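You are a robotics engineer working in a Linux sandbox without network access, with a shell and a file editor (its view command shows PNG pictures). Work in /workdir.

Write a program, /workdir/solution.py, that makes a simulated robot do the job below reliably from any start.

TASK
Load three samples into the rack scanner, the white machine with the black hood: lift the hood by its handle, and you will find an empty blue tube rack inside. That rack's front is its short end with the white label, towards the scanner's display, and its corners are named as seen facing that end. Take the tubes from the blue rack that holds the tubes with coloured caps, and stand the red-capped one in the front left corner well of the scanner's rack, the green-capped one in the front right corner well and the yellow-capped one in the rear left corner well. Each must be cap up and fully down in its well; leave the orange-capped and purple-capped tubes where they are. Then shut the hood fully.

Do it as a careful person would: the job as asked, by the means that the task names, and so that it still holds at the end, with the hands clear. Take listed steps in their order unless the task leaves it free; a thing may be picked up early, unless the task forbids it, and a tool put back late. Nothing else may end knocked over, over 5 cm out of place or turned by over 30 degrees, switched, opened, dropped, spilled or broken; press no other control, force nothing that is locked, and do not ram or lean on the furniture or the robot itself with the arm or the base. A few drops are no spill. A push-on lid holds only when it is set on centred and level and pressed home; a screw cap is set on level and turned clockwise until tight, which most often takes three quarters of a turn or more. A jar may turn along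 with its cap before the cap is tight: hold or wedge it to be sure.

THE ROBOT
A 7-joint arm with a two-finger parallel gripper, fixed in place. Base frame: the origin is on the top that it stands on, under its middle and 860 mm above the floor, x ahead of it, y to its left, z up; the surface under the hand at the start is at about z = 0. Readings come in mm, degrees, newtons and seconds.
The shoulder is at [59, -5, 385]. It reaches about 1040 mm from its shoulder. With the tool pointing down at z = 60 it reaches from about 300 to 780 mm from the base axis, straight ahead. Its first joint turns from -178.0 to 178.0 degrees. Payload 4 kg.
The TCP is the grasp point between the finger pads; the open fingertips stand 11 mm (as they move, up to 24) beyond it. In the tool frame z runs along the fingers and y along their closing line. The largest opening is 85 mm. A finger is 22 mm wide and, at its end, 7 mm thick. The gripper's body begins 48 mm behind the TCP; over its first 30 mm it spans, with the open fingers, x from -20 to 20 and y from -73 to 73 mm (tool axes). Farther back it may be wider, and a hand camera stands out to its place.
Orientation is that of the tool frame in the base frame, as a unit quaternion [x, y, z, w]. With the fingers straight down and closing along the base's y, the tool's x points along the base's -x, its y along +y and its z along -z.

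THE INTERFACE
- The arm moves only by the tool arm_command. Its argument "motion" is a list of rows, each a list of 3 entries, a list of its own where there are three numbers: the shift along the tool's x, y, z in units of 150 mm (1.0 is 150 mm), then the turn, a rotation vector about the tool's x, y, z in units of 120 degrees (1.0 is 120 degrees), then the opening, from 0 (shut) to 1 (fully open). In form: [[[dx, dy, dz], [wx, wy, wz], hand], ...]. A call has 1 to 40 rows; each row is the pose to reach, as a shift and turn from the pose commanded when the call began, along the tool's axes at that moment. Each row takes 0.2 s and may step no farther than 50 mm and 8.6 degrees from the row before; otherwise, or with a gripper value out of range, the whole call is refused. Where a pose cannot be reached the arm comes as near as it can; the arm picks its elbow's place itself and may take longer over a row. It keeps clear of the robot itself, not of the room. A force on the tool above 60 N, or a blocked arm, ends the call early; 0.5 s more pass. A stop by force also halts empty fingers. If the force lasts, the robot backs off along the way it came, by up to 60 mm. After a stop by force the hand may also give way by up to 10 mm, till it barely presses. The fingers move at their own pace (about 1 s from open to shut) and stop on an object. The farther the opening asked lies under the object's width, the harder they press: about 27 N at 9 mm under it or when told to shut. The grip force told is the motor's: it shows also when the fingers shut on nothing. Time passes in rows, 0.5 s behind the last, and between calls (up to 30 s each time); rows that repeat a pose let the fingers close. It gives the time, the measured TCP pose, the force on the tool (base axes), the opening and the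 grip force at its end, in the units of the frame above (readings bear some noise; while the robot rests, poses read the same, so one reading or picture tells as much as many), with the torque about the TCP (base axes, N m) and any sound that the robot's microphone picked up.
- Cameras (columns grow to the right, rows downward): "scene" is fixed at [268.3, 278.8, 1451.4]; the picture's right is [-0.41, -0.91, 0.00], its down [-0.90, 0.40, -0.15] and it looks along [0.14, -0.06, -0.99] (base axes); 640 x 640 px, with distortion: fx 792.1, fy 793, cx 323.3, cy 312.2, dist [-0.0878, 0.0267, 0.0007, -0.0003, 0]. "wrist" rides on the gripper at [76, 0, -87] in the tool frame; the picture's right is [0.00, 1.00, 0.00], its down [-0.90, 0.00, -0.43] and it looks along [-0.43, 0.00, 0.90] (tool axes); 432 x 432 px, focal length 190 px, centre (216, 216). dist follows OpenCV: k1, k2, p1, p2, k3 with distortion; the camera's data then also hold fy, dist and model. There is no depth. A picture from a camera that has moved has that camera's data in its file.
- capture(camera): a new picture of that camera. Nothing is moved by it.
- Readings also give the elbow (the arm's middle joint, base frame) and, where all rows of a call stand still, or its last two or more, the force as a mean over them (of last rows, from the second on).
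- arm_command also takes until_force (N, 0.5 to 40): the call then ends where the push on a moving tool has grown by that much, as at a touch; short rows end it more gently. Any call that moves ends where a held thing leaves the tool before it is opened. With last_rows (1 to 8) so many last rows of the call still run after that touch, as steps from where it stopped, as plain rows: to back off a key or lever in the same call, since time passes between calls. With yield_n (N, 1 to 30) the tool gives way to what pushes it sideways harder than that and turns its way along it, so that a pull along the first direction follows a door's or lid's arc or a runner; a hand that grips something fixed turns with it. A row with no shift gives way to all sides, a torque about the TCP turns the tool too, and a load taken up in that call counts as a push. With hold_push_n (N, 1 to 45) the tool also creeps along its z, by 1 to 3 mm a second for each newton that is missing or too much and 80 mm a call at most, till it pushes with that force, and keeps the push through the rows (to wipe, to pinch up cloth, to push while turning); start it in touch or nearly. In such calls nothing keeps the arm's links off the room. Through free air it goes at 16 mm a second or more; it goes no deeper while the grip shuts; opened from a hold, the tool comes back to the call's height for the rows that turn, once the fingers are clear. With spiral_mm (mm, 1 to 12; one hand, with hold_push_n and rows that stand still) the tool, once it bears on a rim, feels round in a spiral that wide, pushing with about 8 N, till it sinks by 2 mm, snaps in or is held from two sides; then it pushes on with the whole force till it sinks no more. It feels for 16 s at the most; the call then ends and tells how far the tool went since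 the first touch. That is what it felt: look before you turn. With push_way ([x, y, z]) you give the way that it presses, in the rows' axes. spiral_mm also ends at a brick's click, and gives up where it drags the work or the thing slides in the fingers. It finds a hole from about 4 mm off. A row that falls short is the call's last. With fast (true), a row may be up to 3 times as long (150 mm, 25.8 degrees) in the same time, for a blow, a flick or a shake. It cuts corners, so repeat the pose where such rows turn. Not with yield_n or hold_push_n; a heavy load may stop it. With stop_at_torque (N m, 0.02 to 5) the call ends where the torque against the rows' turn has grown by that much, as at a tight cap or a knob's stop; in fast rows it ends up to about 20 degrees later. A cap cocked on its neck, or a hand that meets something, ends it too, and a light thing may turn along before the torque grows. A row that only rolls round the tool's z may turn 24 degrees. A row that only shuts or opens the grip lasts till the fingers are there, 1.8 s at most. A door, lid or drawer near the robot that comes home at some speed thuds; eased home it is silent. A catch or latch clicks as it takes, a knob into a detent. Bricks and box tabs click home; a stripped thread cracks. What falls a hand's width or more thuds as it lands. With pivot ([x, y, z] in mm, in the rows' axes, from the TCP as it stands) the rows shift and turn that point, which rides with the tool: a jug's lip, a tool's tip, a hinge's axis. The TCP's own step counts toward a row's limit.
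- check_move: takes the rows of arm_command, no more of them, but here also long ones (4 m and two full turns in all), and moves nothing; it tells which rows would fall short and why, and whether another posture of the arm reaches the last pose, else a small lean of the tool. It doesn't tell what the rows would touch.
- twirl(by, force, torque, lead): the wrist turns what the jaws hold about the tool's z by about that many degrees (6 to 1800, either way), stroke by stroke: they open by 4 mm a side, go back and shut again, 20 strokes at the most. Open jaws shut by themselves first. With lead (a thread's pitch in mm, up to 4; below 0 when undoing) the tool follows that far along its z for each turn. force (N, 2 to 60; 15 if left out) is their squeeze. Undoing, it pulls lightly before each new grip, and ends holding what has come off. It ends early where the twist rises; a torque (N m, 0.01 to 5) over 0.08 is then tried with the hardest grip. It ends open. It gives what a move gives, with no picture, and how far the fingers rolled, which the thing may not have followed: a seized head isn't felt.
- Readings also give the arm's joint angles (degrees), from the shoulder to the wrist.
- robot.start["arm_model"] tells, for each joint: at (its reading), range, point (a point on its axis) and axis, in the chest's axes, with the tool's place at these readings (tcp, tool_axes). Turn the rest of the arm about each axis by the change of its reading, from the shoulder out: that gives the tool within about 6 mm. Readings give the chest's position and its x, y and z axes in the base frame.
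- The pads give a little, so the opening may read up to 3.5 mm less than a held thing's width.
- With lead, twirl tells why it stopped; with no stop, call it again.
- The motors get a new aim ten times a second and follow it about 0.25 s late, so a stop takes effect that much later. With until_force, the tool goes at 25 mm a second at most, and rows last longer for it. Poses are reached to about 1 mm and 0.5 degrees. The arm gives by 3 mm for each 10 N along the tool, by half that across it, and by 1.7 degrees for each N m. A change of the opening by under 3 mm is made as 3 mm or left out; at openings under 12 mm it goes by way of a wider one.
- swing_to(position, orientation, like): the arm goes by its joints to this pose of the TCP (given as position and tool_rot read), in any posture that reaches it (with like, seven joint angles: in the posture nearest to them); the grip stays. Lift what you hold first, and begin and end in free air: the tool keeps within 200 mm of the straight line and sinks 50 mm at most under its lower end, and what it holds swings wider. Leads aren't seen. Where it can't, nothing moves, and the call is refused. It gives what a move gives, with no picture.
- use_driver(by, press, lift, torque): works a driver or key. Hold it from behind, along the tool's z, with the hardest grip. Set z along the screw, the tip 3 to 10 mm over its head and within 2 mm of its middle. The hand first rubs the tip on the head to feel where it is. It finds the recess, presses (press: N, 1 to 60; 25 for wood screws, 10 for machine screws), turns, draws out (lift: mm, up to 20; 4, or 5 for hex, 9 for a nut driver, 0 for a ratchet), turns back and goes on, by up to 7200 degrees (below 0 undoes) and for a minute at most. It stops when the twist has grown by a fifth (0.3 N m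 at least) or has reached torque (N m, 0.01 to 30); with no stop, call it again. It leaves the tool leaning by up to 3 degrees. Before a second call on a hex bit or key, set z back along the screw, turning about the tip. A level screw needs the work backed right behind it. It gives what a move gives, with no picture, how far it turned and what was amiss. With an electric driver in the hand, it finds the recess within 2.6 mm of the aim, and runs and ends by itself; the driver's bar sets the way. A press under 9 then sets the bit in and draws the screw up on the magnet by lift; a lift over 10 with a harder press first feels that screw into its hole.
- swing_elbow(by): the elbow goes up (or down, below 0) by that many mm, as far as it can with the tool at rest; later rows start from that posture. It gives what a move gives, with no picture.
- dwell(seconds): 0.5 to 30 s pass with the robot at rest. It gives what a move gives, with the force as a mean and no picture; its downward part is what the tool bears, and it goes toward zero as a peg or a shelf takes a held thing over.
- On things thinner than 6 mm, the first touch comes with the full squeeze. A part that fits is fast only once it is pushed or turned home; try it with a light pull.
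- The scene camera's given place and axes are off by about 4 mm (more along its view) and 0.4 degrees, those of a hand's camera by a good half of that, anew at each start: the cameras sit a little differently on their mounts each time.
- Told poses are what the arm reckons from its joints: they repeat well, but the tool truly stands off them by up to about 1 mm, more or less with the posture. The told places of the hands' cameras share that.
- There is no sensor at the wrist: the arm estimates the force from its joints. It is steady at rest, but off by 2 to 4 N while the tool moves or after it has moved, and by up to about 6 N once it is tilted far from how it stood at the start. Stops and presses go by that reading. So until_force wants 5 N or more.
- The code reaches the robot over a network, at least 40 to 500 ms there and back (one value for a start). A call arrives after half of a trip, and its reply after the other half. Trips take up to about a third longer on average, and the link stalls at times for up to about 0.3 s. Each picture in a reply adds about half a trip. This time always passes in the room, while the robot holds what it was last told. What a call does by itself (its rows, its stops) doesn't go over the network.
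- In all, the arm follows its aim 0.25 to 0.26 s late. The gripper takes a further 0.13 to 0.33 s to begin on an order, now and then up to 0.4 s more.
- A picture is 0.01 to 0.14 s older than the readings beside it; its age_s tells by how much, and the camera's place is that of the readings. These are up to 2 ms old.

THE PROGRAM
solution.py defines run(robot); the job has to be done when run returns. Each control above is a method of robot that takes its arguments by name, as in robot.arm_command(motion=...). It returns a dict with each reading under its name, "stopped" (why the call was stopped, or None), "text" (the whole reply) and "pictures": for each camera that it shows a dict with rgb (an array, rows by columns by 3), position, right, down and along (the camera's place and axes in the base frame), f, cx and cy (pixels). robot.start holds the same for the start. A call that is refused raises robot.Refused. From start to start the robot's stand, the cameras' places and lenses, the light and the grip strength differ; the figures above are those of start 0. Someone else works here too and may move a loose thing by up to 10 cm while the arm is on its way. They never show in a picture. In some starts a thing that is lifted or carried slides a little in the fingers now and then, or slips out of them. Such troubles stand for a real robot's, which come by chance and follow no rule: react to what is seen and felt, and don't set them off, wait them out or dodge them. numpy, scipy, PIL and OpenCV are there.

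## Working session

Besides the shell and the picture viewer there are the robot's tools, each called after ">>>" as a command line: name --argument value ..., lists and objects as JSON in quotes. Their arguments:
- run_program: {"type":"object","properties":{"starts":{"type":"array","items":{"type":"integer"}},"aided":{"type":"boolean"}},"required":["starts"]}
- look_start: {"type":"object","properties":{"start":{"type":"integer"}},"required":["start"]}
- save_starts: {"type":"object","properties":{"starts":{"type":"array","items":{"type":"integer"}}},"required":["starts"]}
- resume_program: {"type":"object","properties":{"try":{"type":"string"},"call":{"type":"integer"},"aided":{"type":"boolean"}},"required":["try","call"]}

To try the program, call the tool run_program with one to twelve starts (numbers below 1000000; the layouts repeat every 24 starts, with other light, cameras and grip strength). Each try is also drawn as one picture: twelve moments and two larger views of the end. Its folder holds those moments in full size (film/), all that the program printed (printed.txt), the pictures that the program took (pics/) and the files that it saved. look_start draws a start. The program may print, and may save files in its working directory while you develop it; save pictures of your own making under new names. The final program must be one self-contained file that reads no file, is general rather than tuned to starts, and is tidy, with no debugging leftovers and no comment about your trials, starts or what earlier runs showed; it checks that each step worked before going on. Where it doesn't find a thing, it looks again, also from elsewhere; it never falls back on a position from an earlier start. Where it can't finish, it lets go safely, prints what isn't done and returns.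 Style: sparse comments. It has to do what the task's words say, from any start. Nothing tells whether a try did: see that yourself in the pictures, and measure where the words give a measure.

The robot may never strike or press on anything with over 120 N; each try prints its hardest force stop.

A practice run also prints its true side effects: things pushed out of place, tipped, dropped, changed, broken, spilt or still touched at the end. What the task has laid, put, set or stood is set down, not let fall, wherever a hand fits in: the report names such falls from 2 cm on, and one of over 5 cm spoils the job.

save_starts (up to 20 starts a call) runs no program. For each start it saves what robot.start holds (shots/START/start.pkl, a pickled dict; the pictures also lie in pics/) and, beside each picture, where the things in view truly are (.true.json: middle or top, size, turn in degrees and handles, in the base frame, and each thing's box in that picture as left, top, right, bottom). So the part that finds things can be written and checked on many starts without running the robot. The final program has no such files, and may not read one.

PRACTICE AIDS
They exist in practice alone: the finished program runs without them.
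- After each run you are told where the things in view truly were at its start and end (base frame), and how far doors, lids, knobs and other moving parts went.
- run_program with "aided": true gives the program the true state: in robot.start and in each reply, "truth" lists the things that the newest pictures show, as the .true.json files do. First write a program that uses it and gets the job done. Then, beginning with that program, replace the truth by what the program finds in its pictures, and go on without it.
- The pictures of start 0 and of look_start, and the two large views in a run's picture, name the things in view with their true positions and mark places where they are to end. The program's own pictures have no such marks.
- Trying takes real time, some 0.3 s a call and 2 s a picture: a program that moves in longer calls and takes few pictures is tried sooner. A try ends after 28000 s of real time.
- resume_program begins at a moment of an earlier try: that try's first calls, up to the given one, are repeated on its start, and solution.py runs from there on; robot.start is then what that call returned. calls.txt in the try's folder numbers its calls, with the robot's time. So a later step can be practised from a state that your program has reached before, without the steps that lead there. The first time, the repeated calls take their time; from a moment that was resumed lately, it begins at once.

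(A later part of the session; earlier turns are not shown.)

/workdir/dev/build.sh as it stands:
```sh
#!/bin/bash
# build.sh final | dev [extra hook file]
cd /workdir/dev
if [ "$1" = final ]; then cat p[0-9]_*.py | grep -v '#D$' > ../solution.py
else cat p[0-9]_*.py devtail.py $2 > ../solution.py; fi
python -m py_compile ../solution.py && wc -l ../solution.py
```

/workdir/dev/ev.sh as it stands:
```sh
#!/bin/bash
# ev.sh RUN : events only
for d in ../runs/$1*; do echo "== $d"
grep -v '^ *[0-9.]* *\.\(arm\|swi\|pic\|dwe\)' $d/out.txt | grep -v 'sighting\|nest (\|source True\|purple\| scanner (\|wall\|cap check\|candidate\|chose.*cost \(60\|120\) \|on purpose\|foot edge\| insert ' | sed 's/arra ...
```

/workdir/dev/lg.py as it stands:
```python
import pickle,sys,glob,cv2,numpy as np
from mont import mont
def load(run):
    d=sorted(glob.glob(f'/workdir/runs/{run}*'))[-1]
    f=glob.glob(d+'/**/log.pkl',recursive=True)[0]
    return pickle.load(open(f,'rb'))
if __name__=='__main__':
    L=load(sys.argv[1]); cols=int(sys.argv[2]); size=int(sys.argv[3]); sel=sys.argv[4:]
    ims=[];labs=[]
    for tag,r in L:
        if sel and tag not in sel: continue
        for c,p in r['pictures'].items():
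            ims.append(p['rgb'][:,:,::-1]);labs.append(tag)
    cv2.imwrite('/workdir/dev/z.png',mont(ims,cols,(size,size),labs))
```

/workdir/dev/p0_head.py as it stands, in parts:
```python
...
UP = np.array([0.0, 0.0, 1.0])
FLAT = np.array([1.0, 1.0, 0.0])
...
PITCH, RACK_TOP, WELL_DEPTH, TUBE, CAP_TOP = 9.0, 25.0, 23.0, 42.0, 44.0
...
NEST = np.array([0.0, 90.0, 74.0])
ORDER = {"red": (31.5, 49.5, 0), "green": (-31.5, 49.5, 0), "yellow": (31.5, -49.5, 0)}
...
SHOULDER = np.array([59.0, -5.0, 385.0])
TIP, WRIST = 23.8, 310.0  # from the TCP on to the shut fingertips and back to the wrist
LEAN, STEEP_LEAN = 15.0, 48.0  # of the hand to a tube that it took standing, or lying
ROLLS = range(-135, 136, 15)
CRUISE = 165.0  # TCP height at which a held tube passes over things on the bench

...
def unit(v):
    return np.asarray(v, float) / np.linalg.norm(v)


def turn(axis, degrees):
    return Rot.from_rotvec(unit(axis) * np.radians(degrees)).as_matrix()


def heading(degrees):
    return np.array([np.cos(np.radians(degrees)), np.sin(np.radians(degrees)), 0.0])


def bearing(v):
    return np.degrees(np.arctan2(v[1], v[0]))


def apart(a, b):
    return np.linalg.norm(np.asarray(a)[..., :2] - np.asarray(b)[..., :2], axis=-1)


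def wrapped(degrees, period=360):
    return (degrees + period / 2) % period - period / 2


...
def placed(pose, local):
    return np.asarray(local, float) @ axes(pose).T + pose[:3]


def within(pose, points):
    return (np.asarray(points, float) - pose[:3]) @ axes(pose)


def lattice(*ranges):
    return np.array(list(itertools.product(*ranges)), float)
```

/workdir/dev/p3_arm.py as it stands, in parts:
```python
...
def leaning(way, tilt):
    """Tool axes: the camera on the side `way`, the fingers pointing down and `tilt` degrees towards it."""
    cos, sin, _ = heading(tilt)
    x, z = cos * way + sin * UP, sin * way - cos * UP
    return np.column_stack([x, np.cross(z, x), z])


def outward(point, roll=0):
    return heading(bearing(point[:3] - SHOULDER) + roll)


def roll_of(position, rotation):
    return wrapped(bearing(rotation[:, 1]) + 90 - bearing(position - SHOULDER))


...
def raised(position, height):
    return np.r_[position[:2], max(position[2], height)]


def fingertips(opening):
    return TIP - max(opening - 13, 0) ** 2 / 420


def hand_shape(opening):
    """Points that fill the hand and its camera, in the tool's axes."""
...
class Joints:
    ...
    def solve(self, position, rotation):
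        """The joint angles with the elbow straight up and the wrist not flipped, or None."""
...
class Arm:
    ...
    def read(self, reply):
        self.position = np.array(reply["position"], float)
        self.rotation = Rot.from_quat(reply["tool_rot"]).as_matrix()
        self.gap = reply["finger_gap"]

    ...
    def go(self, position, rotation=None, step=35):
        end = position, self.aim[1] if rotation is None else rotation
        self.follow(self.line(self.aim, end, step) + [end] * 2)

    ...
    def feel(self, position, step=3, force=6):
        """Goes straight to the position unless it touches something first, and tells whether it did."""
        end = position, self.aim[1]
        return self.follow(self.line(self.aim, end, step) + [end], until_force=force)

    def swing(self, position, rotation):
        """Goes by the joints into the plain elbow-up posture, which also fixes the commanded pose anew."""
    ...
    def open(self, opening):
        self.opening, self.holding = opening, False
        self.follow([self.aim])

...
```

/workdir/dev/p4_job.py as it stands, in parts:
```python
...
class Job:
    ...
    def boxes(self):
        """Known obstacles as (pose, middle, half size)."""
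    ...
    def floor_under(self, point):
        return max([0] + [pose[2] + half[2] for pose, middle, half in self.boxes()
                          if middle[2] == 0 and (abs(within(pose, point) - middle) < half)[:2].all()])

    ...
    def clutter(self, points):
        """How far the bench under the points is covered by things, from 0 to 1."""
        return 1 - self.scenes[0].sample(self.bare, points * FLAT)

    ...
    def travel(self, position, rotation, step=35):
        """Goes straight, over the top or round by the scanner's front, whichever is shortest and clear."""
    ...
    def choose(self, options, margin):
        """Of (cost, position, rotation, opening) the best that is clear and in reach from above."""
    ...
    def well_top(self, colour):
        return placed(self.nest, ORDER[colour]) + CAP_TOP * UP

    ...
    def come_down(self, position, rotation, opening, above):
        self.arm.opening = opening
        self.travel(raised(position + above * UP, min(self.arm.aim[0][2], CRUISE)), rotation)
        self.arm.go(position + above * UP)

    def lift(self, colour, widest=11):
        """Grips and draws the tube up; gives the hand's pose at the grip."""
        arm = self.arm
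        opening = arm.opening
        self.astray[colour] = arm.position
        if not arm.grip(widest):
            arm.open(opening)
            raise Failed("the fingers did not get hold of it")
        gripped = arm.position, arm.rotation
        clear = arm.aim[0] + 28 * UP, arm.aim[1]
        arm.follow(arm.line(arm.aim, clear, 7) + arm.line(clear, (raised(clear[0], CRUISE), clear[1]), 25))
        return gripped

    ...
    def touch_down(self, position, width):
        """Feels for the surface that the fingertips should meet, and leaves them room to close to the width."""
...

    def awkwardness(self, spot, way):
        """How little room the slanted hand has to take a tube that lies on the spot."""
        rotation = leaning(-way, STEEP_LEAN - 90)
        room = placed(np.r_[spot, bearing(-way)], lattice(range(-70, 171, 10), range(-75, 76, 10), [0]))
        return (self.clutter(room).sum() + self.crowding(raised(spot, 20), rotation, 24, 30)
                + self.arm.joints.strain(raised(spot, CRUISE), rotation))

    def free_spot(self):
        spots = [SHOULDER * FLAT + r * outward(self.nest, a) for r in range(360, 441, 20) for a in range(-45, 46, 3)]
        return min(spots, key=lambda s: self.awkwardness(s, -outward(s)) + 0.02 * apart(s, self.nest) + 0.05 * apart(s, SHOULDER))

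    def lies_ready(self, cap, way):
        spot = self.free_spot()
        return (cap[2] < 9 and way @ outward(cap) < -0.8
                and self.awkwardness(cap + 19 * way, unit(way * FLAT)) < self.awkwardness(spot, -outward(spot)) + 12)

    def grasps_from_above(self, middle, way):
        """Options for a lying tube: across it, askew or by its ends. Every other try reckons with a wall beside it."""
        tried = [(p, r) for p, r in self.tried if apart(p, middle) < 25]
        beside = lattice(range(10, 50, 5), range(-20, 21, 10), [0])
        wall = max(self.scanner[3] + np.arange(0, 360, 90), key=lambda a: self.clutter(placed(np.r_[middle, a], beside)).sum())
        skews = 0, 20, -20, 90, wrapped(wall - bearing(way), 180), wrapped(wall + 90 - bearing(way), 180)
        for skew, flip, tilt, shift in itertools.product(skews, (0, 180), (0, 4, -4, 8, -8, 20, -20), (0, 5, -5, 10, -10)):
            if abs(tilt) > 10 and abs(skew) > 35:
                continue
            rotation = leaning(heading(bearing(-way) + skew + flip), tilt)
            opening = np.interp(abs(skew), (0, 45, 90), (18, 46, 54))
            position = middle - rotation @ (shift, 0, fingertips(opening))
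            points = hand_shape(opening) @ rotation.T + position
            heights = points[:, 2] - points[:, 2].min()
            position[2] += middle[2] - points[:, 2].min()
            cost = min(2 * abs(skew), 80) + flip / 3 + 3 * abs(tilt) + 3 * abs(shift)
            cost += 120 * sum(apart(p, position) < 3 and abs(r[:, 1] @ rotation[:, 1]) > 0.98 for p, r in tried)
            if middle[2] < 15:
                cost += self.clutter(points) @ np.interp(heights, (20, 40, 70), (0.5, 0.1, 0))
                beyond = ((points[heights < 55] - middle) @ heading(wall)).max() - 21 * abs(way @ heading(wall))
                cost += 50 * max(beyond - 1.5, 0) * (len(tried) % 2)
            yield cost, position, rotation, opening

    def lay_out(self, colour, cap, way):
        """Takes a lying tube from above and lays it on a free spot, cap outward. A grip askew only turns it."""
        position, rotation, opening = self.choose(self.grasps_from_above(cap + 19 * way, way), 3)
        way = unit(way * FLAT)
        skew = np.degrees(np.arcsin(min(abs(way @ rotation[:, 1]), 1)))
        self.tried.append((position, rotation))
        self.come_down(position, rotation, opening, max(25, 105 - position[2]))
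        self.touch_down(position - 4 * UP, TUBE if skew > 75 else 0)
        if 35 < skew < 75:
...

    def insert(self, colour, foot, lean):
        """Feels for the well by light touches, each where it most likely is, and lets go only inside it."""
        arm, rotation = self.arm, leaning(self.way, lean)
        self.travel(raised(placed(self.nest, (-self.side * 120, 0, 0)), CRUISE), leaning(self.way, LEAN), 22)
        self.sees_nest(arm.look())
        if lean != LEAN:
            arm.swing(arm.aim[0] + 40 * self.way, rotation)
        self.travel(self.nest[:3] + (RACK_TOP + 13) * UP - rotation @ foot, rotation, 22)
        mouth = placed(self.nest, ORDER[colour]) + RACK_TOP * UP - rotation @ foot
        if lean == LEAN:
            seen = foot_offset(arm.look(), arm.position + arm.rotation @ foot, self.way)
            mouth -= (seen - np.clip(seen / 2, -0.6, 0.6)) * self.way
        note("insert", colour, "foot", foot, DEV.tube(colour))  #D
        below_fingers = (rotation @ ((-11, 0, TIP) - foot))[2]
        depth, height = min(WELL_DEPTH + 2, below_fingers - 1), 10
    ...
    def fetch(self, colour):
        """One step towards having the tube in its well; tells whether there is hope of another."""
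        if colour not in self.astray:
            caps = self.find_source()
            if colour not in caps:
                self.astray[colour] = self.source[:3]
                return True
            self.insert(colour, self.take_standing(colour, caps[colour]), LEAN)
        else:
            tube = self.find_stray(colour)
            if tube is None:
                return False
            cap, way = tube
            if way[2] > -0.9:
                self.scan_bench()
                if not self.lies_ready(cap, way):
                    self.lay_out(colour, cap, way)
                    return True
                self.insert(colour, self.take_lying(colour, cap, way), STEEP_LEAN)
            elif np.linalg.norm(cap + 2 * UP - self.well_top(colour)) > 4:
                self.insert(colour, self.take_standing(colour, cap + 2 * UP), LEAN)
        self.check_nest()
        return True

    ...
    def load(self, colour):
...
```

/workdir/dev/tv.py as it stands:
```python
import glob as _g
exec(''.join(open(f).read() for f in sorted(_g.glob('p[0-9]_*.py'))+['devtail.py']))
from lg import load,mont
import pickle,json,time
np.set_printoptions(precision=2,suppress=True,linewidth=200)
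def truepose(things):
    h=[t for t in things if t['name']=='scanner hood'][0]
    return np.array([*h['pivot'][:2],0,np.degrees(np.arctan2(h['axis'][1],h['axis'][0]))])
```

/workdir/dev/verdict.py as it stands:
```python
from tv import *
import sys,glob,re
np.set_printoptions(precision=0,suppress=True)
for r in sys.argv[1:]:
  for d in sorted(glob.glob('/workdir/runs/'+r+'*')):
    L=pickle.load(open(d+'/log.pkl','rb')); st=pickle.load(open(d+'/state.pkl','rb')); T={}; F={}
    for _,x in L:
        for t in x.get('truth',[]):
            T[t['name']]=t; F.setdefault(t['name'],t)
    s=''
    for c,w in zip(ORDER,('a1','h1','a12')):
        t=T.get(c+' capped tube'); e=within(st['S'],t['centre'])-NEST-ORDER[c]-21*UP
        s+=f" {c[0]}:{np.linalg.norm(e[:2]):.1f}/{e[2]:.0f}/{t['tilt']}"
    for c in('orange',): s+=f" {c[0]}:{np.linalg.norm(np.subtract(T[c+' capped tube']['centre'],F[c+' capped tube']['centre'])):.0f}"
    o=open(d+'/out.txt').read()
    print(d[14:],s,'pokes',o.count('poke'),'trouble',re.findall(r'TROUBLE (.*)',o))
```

View /workdir/dev/z.png

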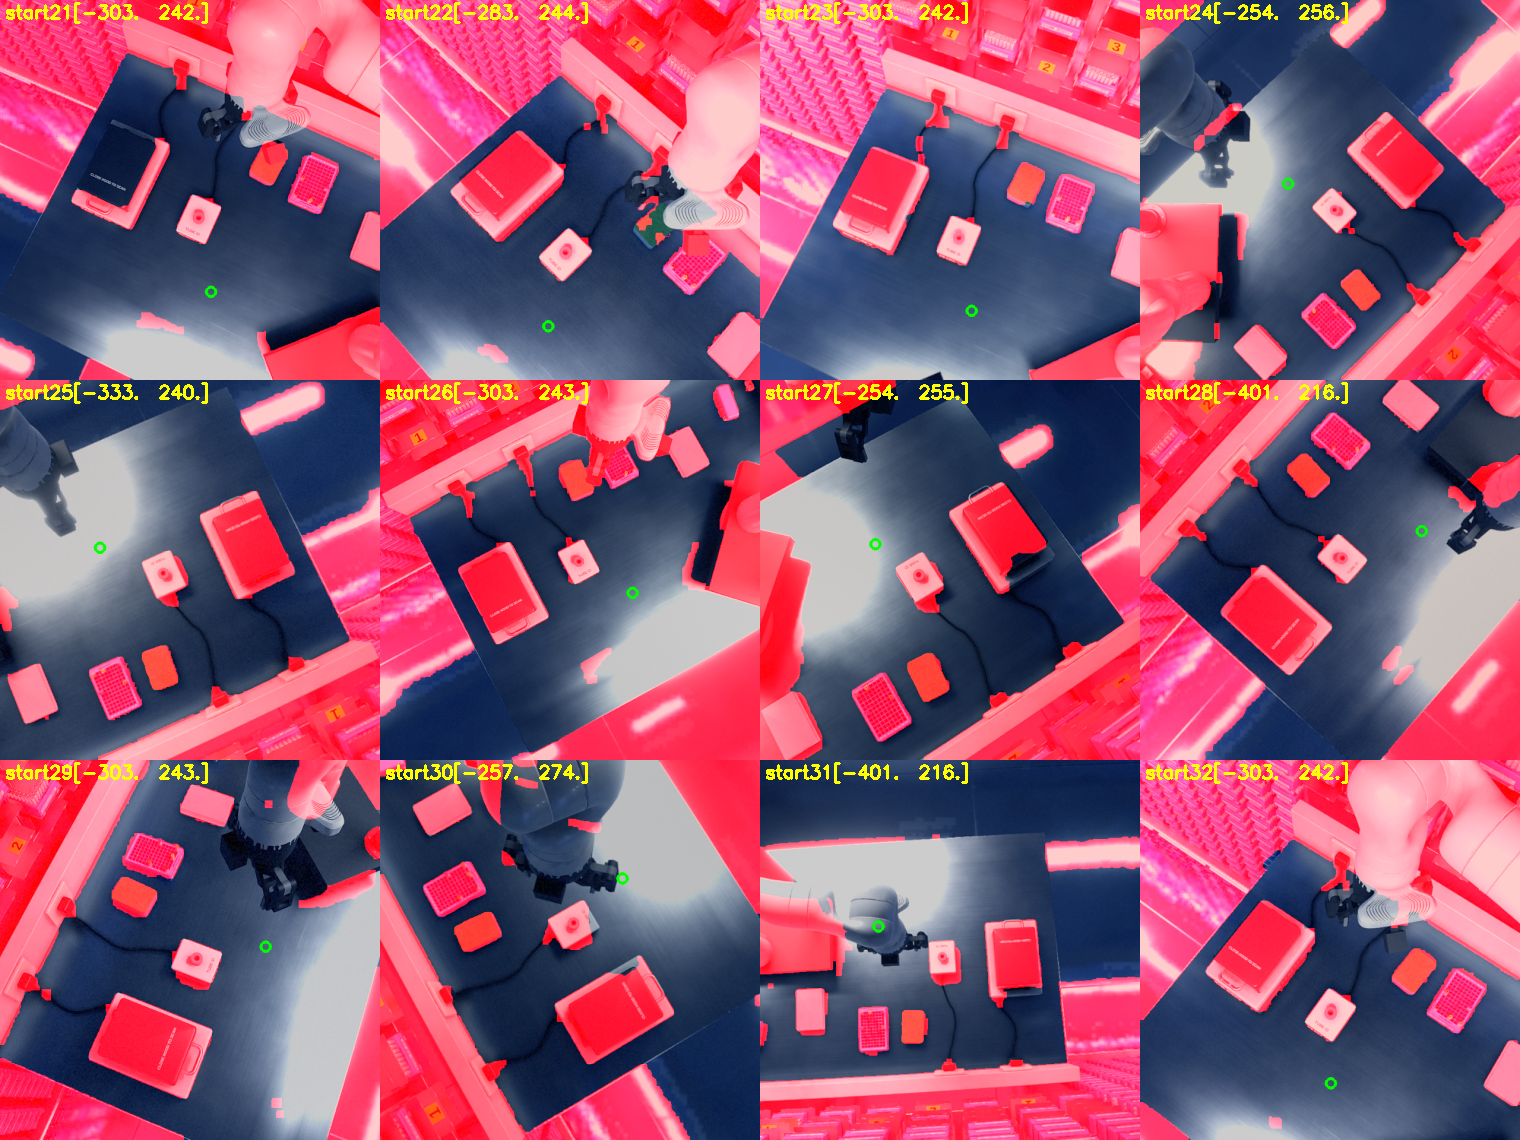

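```bash
cd /workdir/dev && cat > x1.py <<'E'
import numpy as np
H=HH
def run(robot):
    n=int(H/20)+1
    r=robot.arm_command(motion=[[[0,0,-H*(k+1)/n/150],[0,0,0],0] for k in range(n)])
    for s in (1,-1,1,-1):
        r=robot.arm_command(motion=[[[0,s*-2*(k+1)/150,0],[0,0,0],0] for k in range(30)])
        if r["stopped"]: break
    print(r["clock"],r["position"],r["finger_gap"],(r["stopped"] or "")[:25])
    for k in range(3):
        c=robot.capture(camera="wrist")
        print([(t["centre"],t["tilt"]) for t in c["truth"] if t["name"]=="red capped tube"])
        robot.dwell(seconds=2)
E
sed 's/HH/60/' x1.py > ../solution.py
```

```text
(no output)
```

>>> resume_program --try "019_start28" --call 70 --aided true

```text
start 28: the program ran to its end; ended at 183 s after 11 calls; force stops 0; side effects: vial red is still touched; picture: runs/021_start28/film.png
truly, at the start (base frame, mm): scanner hood middle [122.0, 750.0, 113.0], turned to -0.0 degrees (shut 0.0, open 100.0); empty rack well h1 top [71.0, 718.0, 76.0], turned -90.0 degrees; tube reader middle [100.0, 540.0, 31.0], turned -90.0 degrees
truly, at the end (base frame, mm): scanner hood middle [256.0, 750.0, 162.0], turned to 99.1 degrees (shut 0.0, open 100.0); red capped tube middle [220.0, 445.0, 64.0], turned -23.0 degrees; empty rack well a1 top [71.0, 781.0, 76.0], turned -90.0 degrees; empty rack well a12 top [170.0, 781.0, 76.0], turned -90.0 degrees; empty rack well h1 top [71.0, 718.0, 76.0], turned -90.0 degrees; tube cap middle [205.0, 460.0, 64.0], turned -23.0 degrees; window sponge middle [300.0, 440.0, 16.0]; tube cap middle [251.0, 315.0, 42.0], turned -90.0 degrees; tube reader cord middle [296.0, 549.0, 7.0]; tube reader middle [100.0, 540.0, 31.0], turned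 -90.0 degrees; order rack middle [300.0, 320.0, 13.0], turned -90.0 degrees; tube reader plug middle [428.0, 540.0, 72.0], turned -90.0 degrees; rack scanner cord middle [334.0, 730.0, 9.0]; empty tube rack middle [120.0, 750.0, 87.0], turned -90.0 degrees; rack scanner middle [120.0, 750.0, 43.0], turned -90.0 degrees; rack cover middle [230.0, 130.0, 12.0], turned -90.0 degrees
truly, parts that move: scanner hood turns from 0 (shut) to 100 (open) degrees: -0 at the start, -0 to 99.1 on the way, 99.1 at the end
174.2 [219.1, 446.6, 85.1] 7.6 
[([221.0, 445.0, 64.0], 89)]
[([220.0, 445.0, 64.0], 89)]
[([220.0, 445.0, 64.0], 89)]
```

```bash
cd /workdir/dev; cat > lean.py <<'E'
from tv import *
J=Joints(pickle.load(open('/workdir/shots/0/start.pkl','rb')))
np.set_printoptions(precision=0,suppress=True)
for S in ([643,276,0,45],[750,-210,0,0],[679,311,0,45],[210,750,0,90]):
    j=Job.__new__(Job); S=np.array(S,float); j.scanner=S; j.nest=np.r_[placed(S,NEST),S[3]]; j.source=None; j.wall=[]; j.shut=False
    for lean in (48,60,65,70,75):
        R=leaning(j.way,lean); s=''
        for c in ORDER:
            j.caps={k:j.well_top(k) for k in ORDER if k!=c}
            corner=placed(j.nest,ORDER[c])+(RACK_TOP-14+36)*UP+4*j.way
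            p=corner-R@(11,0,TIP)
            pts=hand_shape(16)@R.T+p
            cl=[round((abs(within(pose, pts) - m) - h).max(1).min()) for pose,m,h in j.boxes()]
            s+=f' {c[0]}{cl}'
        print(S[3],lean,J.solve(p,R),s)
E
python lean.py
```

```text
45.0 48 [ 35.  53.   0. 112. -20. -34.   7.]  r[98, 33, 6, 11, 57] g[98, 33, 6, 37, 101] y[-1, 33, 6, 33, 28]
45.0 60 [ 37.  60.   0. 117. -17. -58.   1.]  r[103, 30, 3, 2, 57] g[103, 30, 3, 37, 101] y[4, 30, 3, 32, 12]
45.0 65 [ 37.  65.   0. 118. -17. -67.  -1.]  r[104, 29, 2, 1, 57] g[104, 29, 2, 37, 101] y[5, 29, 2, 31, 5]
45.0 70 [ 38.  69.   0. 117. -17. -76.  -2.]  r[106, 28, 1, 2, 57] g[106, 28, 1, 37, 101] y[7, 28, 1, 31, 4]
45.0 75 [ 38.  73.   0. 116. -17. -84.  -3.]  r[107, 28, 1, 1, 57] g[107, 28, 1, 37, 101] y[8, 28, 1, 31, 0]
0.0 48 [ -7.  57.   0.  95. -35. -23.  21.]  r[98, 33, 6, 11, 60] g[98, 33, 6, 49, 79] y[-1, 33, 6, 28, 24]
0.0 60 [ -6.  62.   0. 101. -24. -45.   7.]  r[103, 30, 3, 2, 65] g[103, 30, 3, 49, 79] y[4, 30, 3, 25, 12]
0.0 65 [ -5.  66.   0. 102. -22. -54.   5.]  r[104, 29, 2, 1, 66] g[104, 29, 2, 49, 79] y[5, 29, 2, 26, 5]
0.0 70 [ -5.  69.   0. 102. -21. -62.   3.]  r[106, 28, 1, 1, 69] g[106, 28, 1, 49, 79] y[7, 28, 1, 25, 2]
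0.0 75 [ -5.  73.   0. 102. -21. -70.   2.]  r[107, 28, 1, 1, 70] g[107, 28, 1, 49, 79] y[8, 28, 1, 25, -1]
45.0 48 [ 36.  55.   0. 102. -27. -27.  14.]  r[98, 33, 6, 11, 57] g[98, 33, 6, 37, 101] y[-1, 33, 6, 33, 28]
45.0 60 [ 37.  61.   0. 108. -20. -50.   4.]  r[103, 30, 3, 2, 57] g[103, 30, 3, 37, 101] y[4, 30, 3, 32, 12]
45.0 65 [ 38.  65.   0. 108. -19. -59.   2.]  r[104, 29, 2, 1, 57] g[104, 29, 2, 37, 101] y[5, 29, 2, 31, 5]
45.0 70 [ 38.  69.   0. 108. -19. -67.   1.]  r[106, 28, 1, 2, 57] g[106, 28, 1, 37, 101] y[7, 28, 1, 31, 4]
45.0 75 [ 39.  73.   0. 108. -19. -75.  -0.]  r[107, 28, 1, 1, 57] g[107, 28, 1, 37, 101] y[8, 28, 1, 31, 0]
90.0 48 [ 90.  61.   0.  83. -64. -20.  46.]  r[98, 33, 6, 11, 60] g[98, 33, 6, 49, 79] y[-1, 33, 6, 28, 24]
90.0 60 [ 91.  65.   0.  89. -39. -38.  18.]  r[103, 30, 3, 2, 65] g[103, 30, 3, 49, 79] y[4, 30, 3, 25, 12]
90.0 65 [ 92.  68.   0.  90. -35. -46.  14.]  r[104, 29, 2, 1, 66] g[104, 29, 2, 49, 79] y[5, 29, 2, 26, 5]
90.0 70 [ 92.  71.   0.  90. -33. -54.  11.]  r[106, 28, 1, 1, 69] g[106, 28, 1, 49, 79] y[7, 28, 1, 25, 2]
90.0 75 [ 93.  74.   0.  90. -31. -61.   8.]  r[107, 28, 1, 1, 70] g[107, 28, 1, 49, 79] y[8, 28, 1, 25, -1]
```

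```bash
cd /workdir/dev && mkdir -p bak1 && cp p*.py bak1/ && python - <<'E'
s=open('p4_job.py').read()
old=s[s.index('    def awkwardness'):s.index('    def insert')]
new='''    def free_spot(self):
        room = lattice(*[range(-80, 81, 10)] * 2, [0])
        room = room[apart(room, UP) < 85]
        spots = [SHOULDER * FLAT + r * outward(self.nest, a) for r in range(380, 441, 15) for a in range(-45, 46, 3)]
        return min(spots, key=lambda s: self.clutter(s + room).sum() + 0.01 * (apart(s, self.nest) + apart(s, self.source)))

    def lying_grasps(self, middle, way, level):
        """Options for a lying tube: across it, askew or by its ends. Every other try reckons with a wall beside it."""
        tried = [(p, r) for p, r in self.tried if apart(p, middle) < 25]
        beside = lattice(range(10, 50, 5), range(-20, 21, 10), [0])
        wall = max(self.scanner[3] + np.arange(0, 360, 90), key=lambda a: self.clutter(placed(np.r_[middle, a], beside)).sum())
        skews = 0, 20, -20, 90, wrapped(wall - bearing(way), 180), wrapped(wall + 90 - bearing(way), 180)
        for grasp in itertools.product(skews, (0, 180), (0, 4, -4, 8, -8, SLANT, -SLANT), (0, 4, -4, 10, -10)):
            skew, flip, tilt, shift = grasp
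            if abs(tilt) > 10 and abs(skew) > 35:
                continue
            rotation = leaning(heading(bearing(-way) + skew + flip), tilt)
            opening = np.interp(abs(skew), (0, 45, 90), (18, 46, 54))
            position = middle - rotation @ (shift, 0, fingertips(opening))
            points = hand_shape(opening) @ rotation.T + position
            heights = points[:, 2] - points[:, 2].min()
            position[2] += middle[2] - points[:, 2].min()
            cost = min(2 * abs(skew), 80) + flip / 3 + 3 * abs(tilt) + 3 * abs(shift)
            if level and grasp == (0, 0, -SLANT, -4):
                cost = -50
            cost += 120 * sum(apart(p, position) < 3 and abs(r[:, 1] @ rotation[:, 1]) > 0.98 for p, r in tried)
            if middle[2] < 15:
                cost += self.clutter(points) @ np.interp(heights, (20, 40, 70), (0.5, 0.1, 0))
                beyond = ((points[heights < 55] - middle) @ heading(wall)).max() - 21 * abs(way @ heading(wall))
                cost += 50 * max(beyond - 1.5, 0) * (len(tried) % 2)
            yield cost, position, rotation, opening

    def take_lying(self, colour, cap, way):
        """Gives the tube's foot in the tool's axes if the hand can turn it upright, else lays it out better."""
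        level = abs(cap[2] - self.floor_under(cap) - 4) < 1 and abs(way[2]) < 0.4
        position, rotation, opening = self.choose(self.lying_grasps(cap + 19 * way * [1, 1, not level], way, level), 3)
        way = unit(way * FLAT)
        skew = np.degrees(np.arcsin(min(abs(way @ rotation[:, 1]), 1)))
        self.tried.append((position, rotation))
        self.come_down(position, rotation, opening, max(25, LOW_CRUISE - position[2]))
        surface = self.touch_down(position - 4 * UP, TUBE if skew > 75 else 0)
        if 35 < skew < 75:
            self.turn_lying()
            return None
        position, rotation = self.lift(colour, LOW_CRUISE, TUBE + 4)
        self.tried = []
        foot = cap + (TUBE - 2) * way + (np.clip(surface, -1, 1) + 0.5) * UP
        if level and rotation[:, 2] @ way > 0.3 > rotation[:, 0] @ way and (foot - position) @ way > 29:
            return (foot - position) @ rotation * [1, 0, 1]
        self.lay_out(colour, way if self.arm.gap > 15 else rotation[:, 0] * np.sign(rotation[:, 0] @ way))
        return None

    def turn_lying(self):
        """Nudges the tube into line with the fingers."""
        opening = self.arm.opening
        self.arm.open(10)
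        if self.arm.gap < 14:
            self.tried.pop()
        self.arm.open(opening)
        self.arm.go(raised(self.arm.aim[0], CRUISE))

    def lay_out(self, colour, way):
        """Lays the held tube, which points along `way`, on a free spot with its cap outward."""
        spot = self.free_spot()
        rotation = turn(UP, bearing(-outward(spot)) - bearing(way)) @ self.arm.aim[1]
        roll = roll_of(spot, rotation)
        self.put_down(colour, spot, turn(UP, np.clip(roll, -110, 110) - roll) @ rotation)

    def put_down(self, colour, spot, rotation):
        self.travel(raised(spot, self.arm.aim[0][2]), rotation, 22)
        self.arm.go(raised(spot, 65), step=20)
        self.arm.feel(spot, 2)
        self.astray[colour] = self.arm.position
        self.arm.open(self.arm.gap + 14)
        self.arm.go(raised(self.arm.aim[0] + 30 * UP, CRUISE))

'''
s=s.replace(old,new)
s=s.replace('def lift(self, colour, widest=11):','def lift(self, colour, height=CRUISE, widest=11):').replace('(raised(clear[0], CRUISE), clear[1]), 25))','(raised(clear[0] + 10 * UP, height), clear[1]), 25))')
old=s[s.index("                if not self.lies_ready"):s.index("            elif np.linalg.norm(cap + 2")]
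s=s.replace(old,'''                foot = self.take_lying(colour, cap, way)
                if foot is None:
                    return True
                self.arm.go(raised(self.arm.aim[0], CRUISE))
                self.insert(colour, foot, 90 - SLANT)
''')
s=s.replace("arm.swing(arm.aim[0] + 40 * self.way, rotation)","arm.swing(arm.aim[0] + 40 * self.way, leaning(self.way, 50))")
open('p4_job.py','w').write(s)
s=open('p0_head.py').read()
s=s.replace("LEAN, STEEP_LEAN = 15.0, 48.0  # of the hand to a tube that it took standing, or lying","LEAN, SLANT = 15.0, 20.0  # of the hand as it takes a standing tube, or a lying one")
s=s.replace("CRUISE = 165.0  # TCP height at which a held tube passes over things on the bench","CRUISE, LOW_CRUISE = 165.0, 110.0  # TCP heights for passing over things with a tube upright, or level")
open('p0_head.py','w').write(s)
E
grep -n "STEEP\|awkward" p*.py
```

```text
(no output)
```

```bash
cd /workdir/dev && sed -i 's/if level and rotation\[:, 2\] @ way > 0.3 > rotation\[:, 0\] @ way and (foot - position) @ way > 29:/if level and rotation[2, 0] < -0.3 and (foot - position) @ way > 31:/' p4_job.py && sed -i 's/165.0, 110.0/165.0, 120.0/' p0_head.py
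(cat drops.py; echo 'SEED, DROP, KINDS = 3, list(ORDER), ["source","carry","carry","carry","edge","nest"]') > h.py; ./build.sh dev h.py
```

```text
1290 ../solution.py
```

>>> run_program --starts '[24,25,28,31]' --aided true

```text
start 24: the program ran to its end; ended at 626 s after 347 calls; force stops 0; side effects: none; picture: runs/022_start24/film.png
truly, at the start (base frame, mm): scanner hood middle [581.0, 338.0, 113.0], turned to -0.0 degrees (shut 0.0, open 100.0)
truly, at the end (base frame, mm): scanner hood middle [581.0, 338.0, 113.0], turned to -0.0 degrees (shut 0.0, open 100.0); rack scanner middle [580.0, 340.0, 43.0], turned -135.0 degrees; tube reader middle [417.0, 205.0, 31.0], turned -135.0 degrees; rack scanner cord middle [717.0, 174.0, 9.0]; tube reader cord middle [562.0, 73.0, 7.0]; rack scanner plug middle [784.0, 108.0, 72.0], turned -135.0 degrees; window sponge middle [488.0, -7.0, 16.0]
truly, parts that move: scanner hood turns from 0 (shut) to 100 (open) degrees: -0 at the start, -0 to 100 on the way, -0 at the end; scan key slides from 0 (shut) to 2 (open) mm: -0 at the start, -0 to -0 on the way, -0 at the end; clear key slides from 0 (shut) to 2 (open) mm: -0 at the start, -0 to -0 on the way, -0 at the end

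start 25: the program ran to its end; ended at 483 s after 263 calls; force stops 0; side effects: none; picture: runs/022_start25/film.png
truly, at the start (base frame, mm): scanner hood middle [750.0, -122.0, 113.0], turned to -0.0 degrees (shut 0.0, open 100.0); empty rack well h1 top [718.0, -71.0, 76.0], turned 180.0 degrees
truly, at the end (base frame, mm): scanner hood middle [750.0, -122.0, 113.0], turned to -0.0 degrees (shut 0.0, open 100.0); rack scanner middle [750.0, -120.0, 43.0], turned 180.0 degrees; tube reader middle [540.0, -100.0, 31.0], turned 180.0 degrees; rack scanner cord middle [730.0, -334.0, 9.0]; tube reader cord middle [549.0, -296.0, 7.0]; rack scanner plug middle [730.0, -428.0, 72.0], turned 180.0 degrees; window sponge middle [440.0, -300.0, 16.0]
truly, parts that move: scanner hood turns from 0 (shut) to 100 (open) degrees: -0 at the start, -0 to 100 on the way, -0 at the end; scan key slides from 0 (shut) to 2 (open) mm: -0 at the start, -0 to -0 on the way, -0 at the end; clear key slides from 0 (shut) to 2 (open) mm: -0 at the start, -0 to -0 on the way, -0 at the end

start 28: the program ran to its end; ended at 376 s after 224 calls; force stops 0; side effects: none; picture: runs/022_start28/film.png
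truly, at the start (base frame, mm): scanner hood middle [122.0, 750.0, 113.0], turned to -0.0 degrees (shut 0.0, open 100.0); empty rack well h1 top [71.0, 718.0, 76.0], turned -90.0 degrees; tube reader middle [100.0, 540.0, 31.0], turned -90.0 degrees
truly, at the end (base frame, mm): scanner hood middle [122.0, 750.0, 113.0], turned to -0.0 degrees (shut 0.0, open 100.0); rack scanner middle [120.0, 750.0, 43.0], turned -90.0 degrees; tube reader middle [100.0, 540.0, 31.0], turned -90.0 degrees; rack scanner cord middle [334.0, 730.0, 9.0]; tube reader cord middle [296.0, 549.0, 7.0]; rack scanner plug middle [428.0, 730.0, 72.0], turned -90.0 degrees; window sponge middle [300.0, 440.0, 16.0]
truly, parts that move: scanner hood turns from 0 (shut) to 100 (open) degrees: -0 at the start, -0 to 100 on the way, -0 at the end; scan key slides from 0 (shut) to 2 (open) mm: -0 at the start, -0 to -0 on the way, -0 at the end; clear key slides from 0 (shut) to 2 (open) mm: -0 at the start, -0 to -0 on the way, -0 at the end

start 31: the program ran to its end; ended at 629 s after 334 calls; force stops 0; side effects: none; picture: runs/022_start31/film.png
truly, at the start (base frame, mm): scanner hood middle [122.0, 750.0, 113.0], turned to -0.0 degrees (shut 0.0, open 100.0); empty rack well h1 top [71.0, 718.0, 76.0], turned -90.0 degrees; tube reader middle [100.0, 540.0, 31.0], turned -90.0 degrees; window sponge middle [300.0, 440.0, 16.0]; sample rack middle [565.0, 493.0, 366.0], turned -90.0 degrees; stock rack middle [565.0, 494.0, 494.0], turned -90.0 degrees; stock rack middle [565.0, 373.0, 494.0], turned -90.0 degrees
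truly, at the end (base frame, mm): scanner hood middle [258.0, 751.0, 169.0], turned to 88.6 degrees (shut 0.0, open 100.0); empty rack well a1 top [87.0, 778.0, 76.0], turned -88.0 degrees; yellow capped tube middle [186.0, 780.0, 95.0], turned -158.0 degrees; empty rack well a12 top [186.0, 780.0, 76.0], turned -88.0 degrees; empty rack well h1 top [89.0, 715.0, 76.0], turned -88.0 degrees; tube cap middle [89.0, 715.0, 116.0], turned 92.0 degrees; tube cap middle [87.0, 777.0, 116.0], turned -145.0 degrees; empty tube rack middle [138.0, 747.0, 87.0], turned -88.0 degrees; tube cap middle [186.0, 780.0, 116.0], turned -158.0 degrees; rack scanner middle [137.0, 748.0, 43.0], turned -89.0 degrees; tube reader middle [100.0, 540.0, 31.0], turned -90.0 degrees; rack scanner cord middle [343.0, 737.0, 9.0]; tube reader cord middle [296.0, 549.0, 7.0]; rack scanner plug middle [428.0, 730.0, 72.0], turned -90.0 degrees; window sponge middle [300.0, 440.0, 16.0]; tube reader plug middle [428.0, 540.0, 72.0], turned -90.0 degrees
truly, parts that move: scanner hood turns from 0 (shut) to 100 (open) degrees: -0 at the start, -0 to 100 on the way, 88.6 at the end; scan key slides from 0 (shut) to 2 (open) mm: -0 at the start, -0 to -0 on the way, -0 at the end; clear key slides from 0 (shut) to 2 (open) mm: -0 at the start, -0 to -0 on the way, -0 at the end
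Stopped: the hood did not shut
Not done: the hood is not shut.
```

```bash
cd /workdir/dev && python verdict.py 022 | cut -c1-75; ./ev.sh 022 | grep -v "chose.* 16 tilt 15"
```

```text
022_start24  r:1.7/0/0 g:1.1/0/0 y:1.7/0/0 o:0 pokes 8 trouble ['dropped on
022_start25  r:0.7/0/0 g:1.6/0/0 y:0.7/0/0 o:1 pokes 4 trouble ['dropped on
022_start28  r:0.7/0/0 g:1.6/0/0 y:0.7/0/0 o:0 pokes 3 trouble ['dropped on
022_start31  r:17.1/0/0 g:18.8/0/0 y:16.6/0/0 o:3 pokes 4 trouble ['dropped
== ../runs/022_start24
 122.0 DROP red edge  -3.6 92.3 162.6
 143.2 stray  1.2 91.  138.9 -0. -0. -1. 'true'  0.7 89.8 118.  2.0 0
 164.8 poke 0. 0. -0.1 -0.4 sunk 23.26 of 24.66
 203.3 DROP green edge  13.6 93.6 163.3
 224.8 stray  25.8 104.9 103.  -0.5 -0.8 0.  'true'  2.8 99.  103.  -31.0 89
 224.8 chose  7.2 100.9 126.7 roll 22.38 cost 0.0 8.96 crowd 0 18.0 tilt 0.0
 235.5 touch down 1.18
 279.2 stray -170.9 266.6 4.  -0.6 -0.8 0.  'true' -193.  262.3 4.  -37.0 89
 279.2 chose -177.9 265.9 30.1 roll -0.78 cost -50.0 -36.41 crowd 0 18.0 tilt -20.0
 298.9 touch down 1.03
 304.9 TROUBLE it slipped out of the fingers -178.3 265.9 164.7
 321.0 stray None 'true'  99.7 277.9 4.  29.0 89
 341.8 stray None 'true'  99.7 277.9 4.  29.0 89
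 353.4 stray None 'true'  99.7 277.9 4.  29.0 89
 378.4 stray  94.4 257.9 4.  -0.5 0.9 0.  'true'  99.7 277.9 4.  29.0 89
 378.4 chose  99.3 276.2 27.7 roll -109.98 cost 0.0 25.14 crowd 0 18.0 tilt 0.0
 396.4 touch down 1.36
 449.4 stray -169.9 266.5 4.  -0.6 -0.8 0.  'true' -191.6 262.3 4.  141.0 89
 449.4 chose -176.9 265.7 30.1 roll -0.75 cost -50.0 -36.42 crowd 0 18.0 tilt -20.0
 469.5 touch down 1.03
 489.2 poke 0. 0. 0.7 0.  sunk -1.42 of 13.43
 492.8 poke -0.4 0.1 -0.1 -0.5 sunk -1.22 of 13.43
 496.5 poke -0.5 0.2 -0.1 0.3 sunk -1.42 of 13.43
 500.1 poke -1.1 0.  -0.5 -0.4 sunk -1.32 of 13.43
 504.0 poke -1.1 0.2  0. -0.2 sunk -1.62 of 13.43
 508.8 poke -1.2 0.4 -1.4 0.9 sunk 13.88 of 13.43
 543.5 DROP yellow source -429.2 -40.7 110.1
 565.2 stray -433.  -40.1 41.4 -0. -0. -1. 'true' -433.5 -40.3 21.  -130.0 0
 591.9 poke 0. 0. 0. 0.6 sunk 22.93 of 24.72
 625.8 hood 0.5 0.8 1.1 -0.1
== ../runs/022_start25
 120.7 DROP red edge  0.5 91.2 163.6
 143.5 stray  -7.4 88.9 138.9 -0. -0. -1. 'true'  -7. 89. 118. -58.0 0
 165.6 poke 0. 0.  0. -0.3 sunk 23.24 of 24.67
 198.0 DROP green source -459.2 -39.2 139.6
 221.1 stray -461.6 -40.1 41.8 -0. -0. -1. 'true' -461. -41. 21. 180.0 0
 248.9 poke 0. 0. 0.3 0.1 sunk 23.11 of 24.15
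 275.5 TROUBLE it slipped out of the fingers -430.8 -37.4 100.5
 298.8 stray -434.4 -40.2 41.8 -0. -0. -1. 'true' -434. -40. 21. 175.0 0
 319.4 DROP yellow edge -29.2 91.7 164.1
 342.6 stray -68.1 122.7 76.  -0.2 -1.  0.  'true' -71. 102. 78. -8.0 89
 342.6 chose -71.1 104. 99.7 roll 90.26 cost 0.0 22.55 crowd 0 18.0 tilt 0.0
 357.4 touch down 2.58
 405.7 stray -312.8 34.3 4.  -0.9 0.4 0.  'true' -333. 43. 4. -113.0 89
 405.7 chose -319.4 36.9 30.1 roll 3.34 cost -50.0 -33.44 crowd 0 18.0 tilt -20.0
 423.7 touch down 0.43
 444.3 poke 0. 0.  0.4 -0.1 sunk -1.53 of 12.85
 449.4 poke -0.6 0.1 -0.6 -0.  sunk 13.07 of 12.85
 482.9 hood -1.1 -0.3 0.9 -0.3
== ../runs/022_start28
 104.7 DROP red source -391. -38. 114.5
 124.6 stray -399.2 -40.2 42.5 -0.2 -0.8 -0.6 'true' -399. -41. 21. -64.0 0
 124.6 chose -412.8 -37.3 56.1 roll 16.82 cost 12.0 42.29 crowd 0.27 18.0 tilt -4.0
 141.4 touch down -2.05
 145.2 TROUBLE the fingers did not get hold of it -412.6 -37.1 50.8
 170.5 stray -398.9 -41.2 41.8 -0. -0. -1. 
 197.2 poke 0. 0.  0.6 -0.3 sunk 22.98 of 24.26
 229.6 DROP green carry -192.3 37.9 158.5
 250.3 stray -206.2 27.4 40.  -0. -0. -1. 'true' -206. 28. 19. -35.0 0
 271.2 poke 0. 0.  0.3 -0.2 sunk 22.86 of 24.26
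 298.7 DROP yellow source -430.1 -34.5 107.9
 318.8 stray -435.6 -41.1 42.  -0. -0. -1. 'true' -435. -41. 21. -44.0 0
 343.0 poke 0. 0. -0.1 0.3 sunk 23.08 of 24.29
 375.3 hood -1.2 0.2 1.8 -0.2
== ../runs/022_start31
 113.8 DROP red source -403.6 -38.8 96.4
 137.9 stray -398.8 -40.5 41.  0.8 0.1 0.6 'true' -399. -40. 21. -82.0 0
 137.9 chose -396.4 -55.8 75.6 roll 128.97 cost 0.0 45.42 crowd 0 18.0 tilt 0.0
 161.1 touch down -5.94
 165.4 TROUBLE the fingers did not get hold of it -396.4 -55.7 66.9
 188.8 stray -398.6 -40.9 41.9 -0. -0. -1. 
 217.4 poke 0. 0.  0. -0.3 sunk 23.0 of 24.57
 249.8 DROP green source -460.1 -34.8 104.2
 274.3 stray -497.5 -61.3 4.  -0.9 0.5 0.  'true' -487. -43. 4. 60.0 89
 274.3 chose -493.9 -55.1 30.1 roll -81.72 cost -40.89 119.45 crowd 5.07 18.0 tilt -20.0
 284.9 touch down 14.33
 284.9 TROUBLE the hand met something on its way down -493.8 -55.1 40.4
 310.9 stray -498.1 -61.3 4.  -0.9 0.5 0.  'true' -487. -43. 4. 60.0 89
 310.9 chose -491.5 -44.9 26.1 roll -143.39 cost 104.84 157.19 crowd 0 48.67 tilt -8.0
 328.2 touch down 0.1
 358.1 stray -509.8 -45.4 4.  -0.1 1.  0.  'true' -488. -44. 4. 5.0 89
 358.1 chose -502.7 -44.6 30.1 roll -136.21 cost -49.9 6.06 crowd 0 18.0 tilt -20.0
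 371.4 touch down 0.53
 396.9 poke 0. 0.  0.4 -0.1 sunk -0.45 of 13.61
 402.1 poke -0.6 0.1 -0.5 0.2 sunk 13.95 of 13.61
 444.0 DROP yellow source -428.4 -40. 96.2
 468.1 stray -430.6 -41.1 41.  -0.2 -0.8 -0.6 'true' -431. -41. 21. -70.0 0
 468.1 chose -444. -37.5 54.6 roll 16.22 cost 12.0 42.31 crowd 0 18.0 tilt -4.0
 486.1 touch down -0.75
 490.4 TROUBLE the fingers did not get hold of it -443.7 -37.4 50.9
 515.4 stray -430.1 -41.4 41.8 -0. -0. -1. 
 545.6 poke 0. 0. -0.1 0.3 sunk 23.16 of 24.54
 572.1 hood None
 577.6 hood None
 597.4 hood None
 603.4 hood None
 623.0 hood None
 628.1 hood None
```

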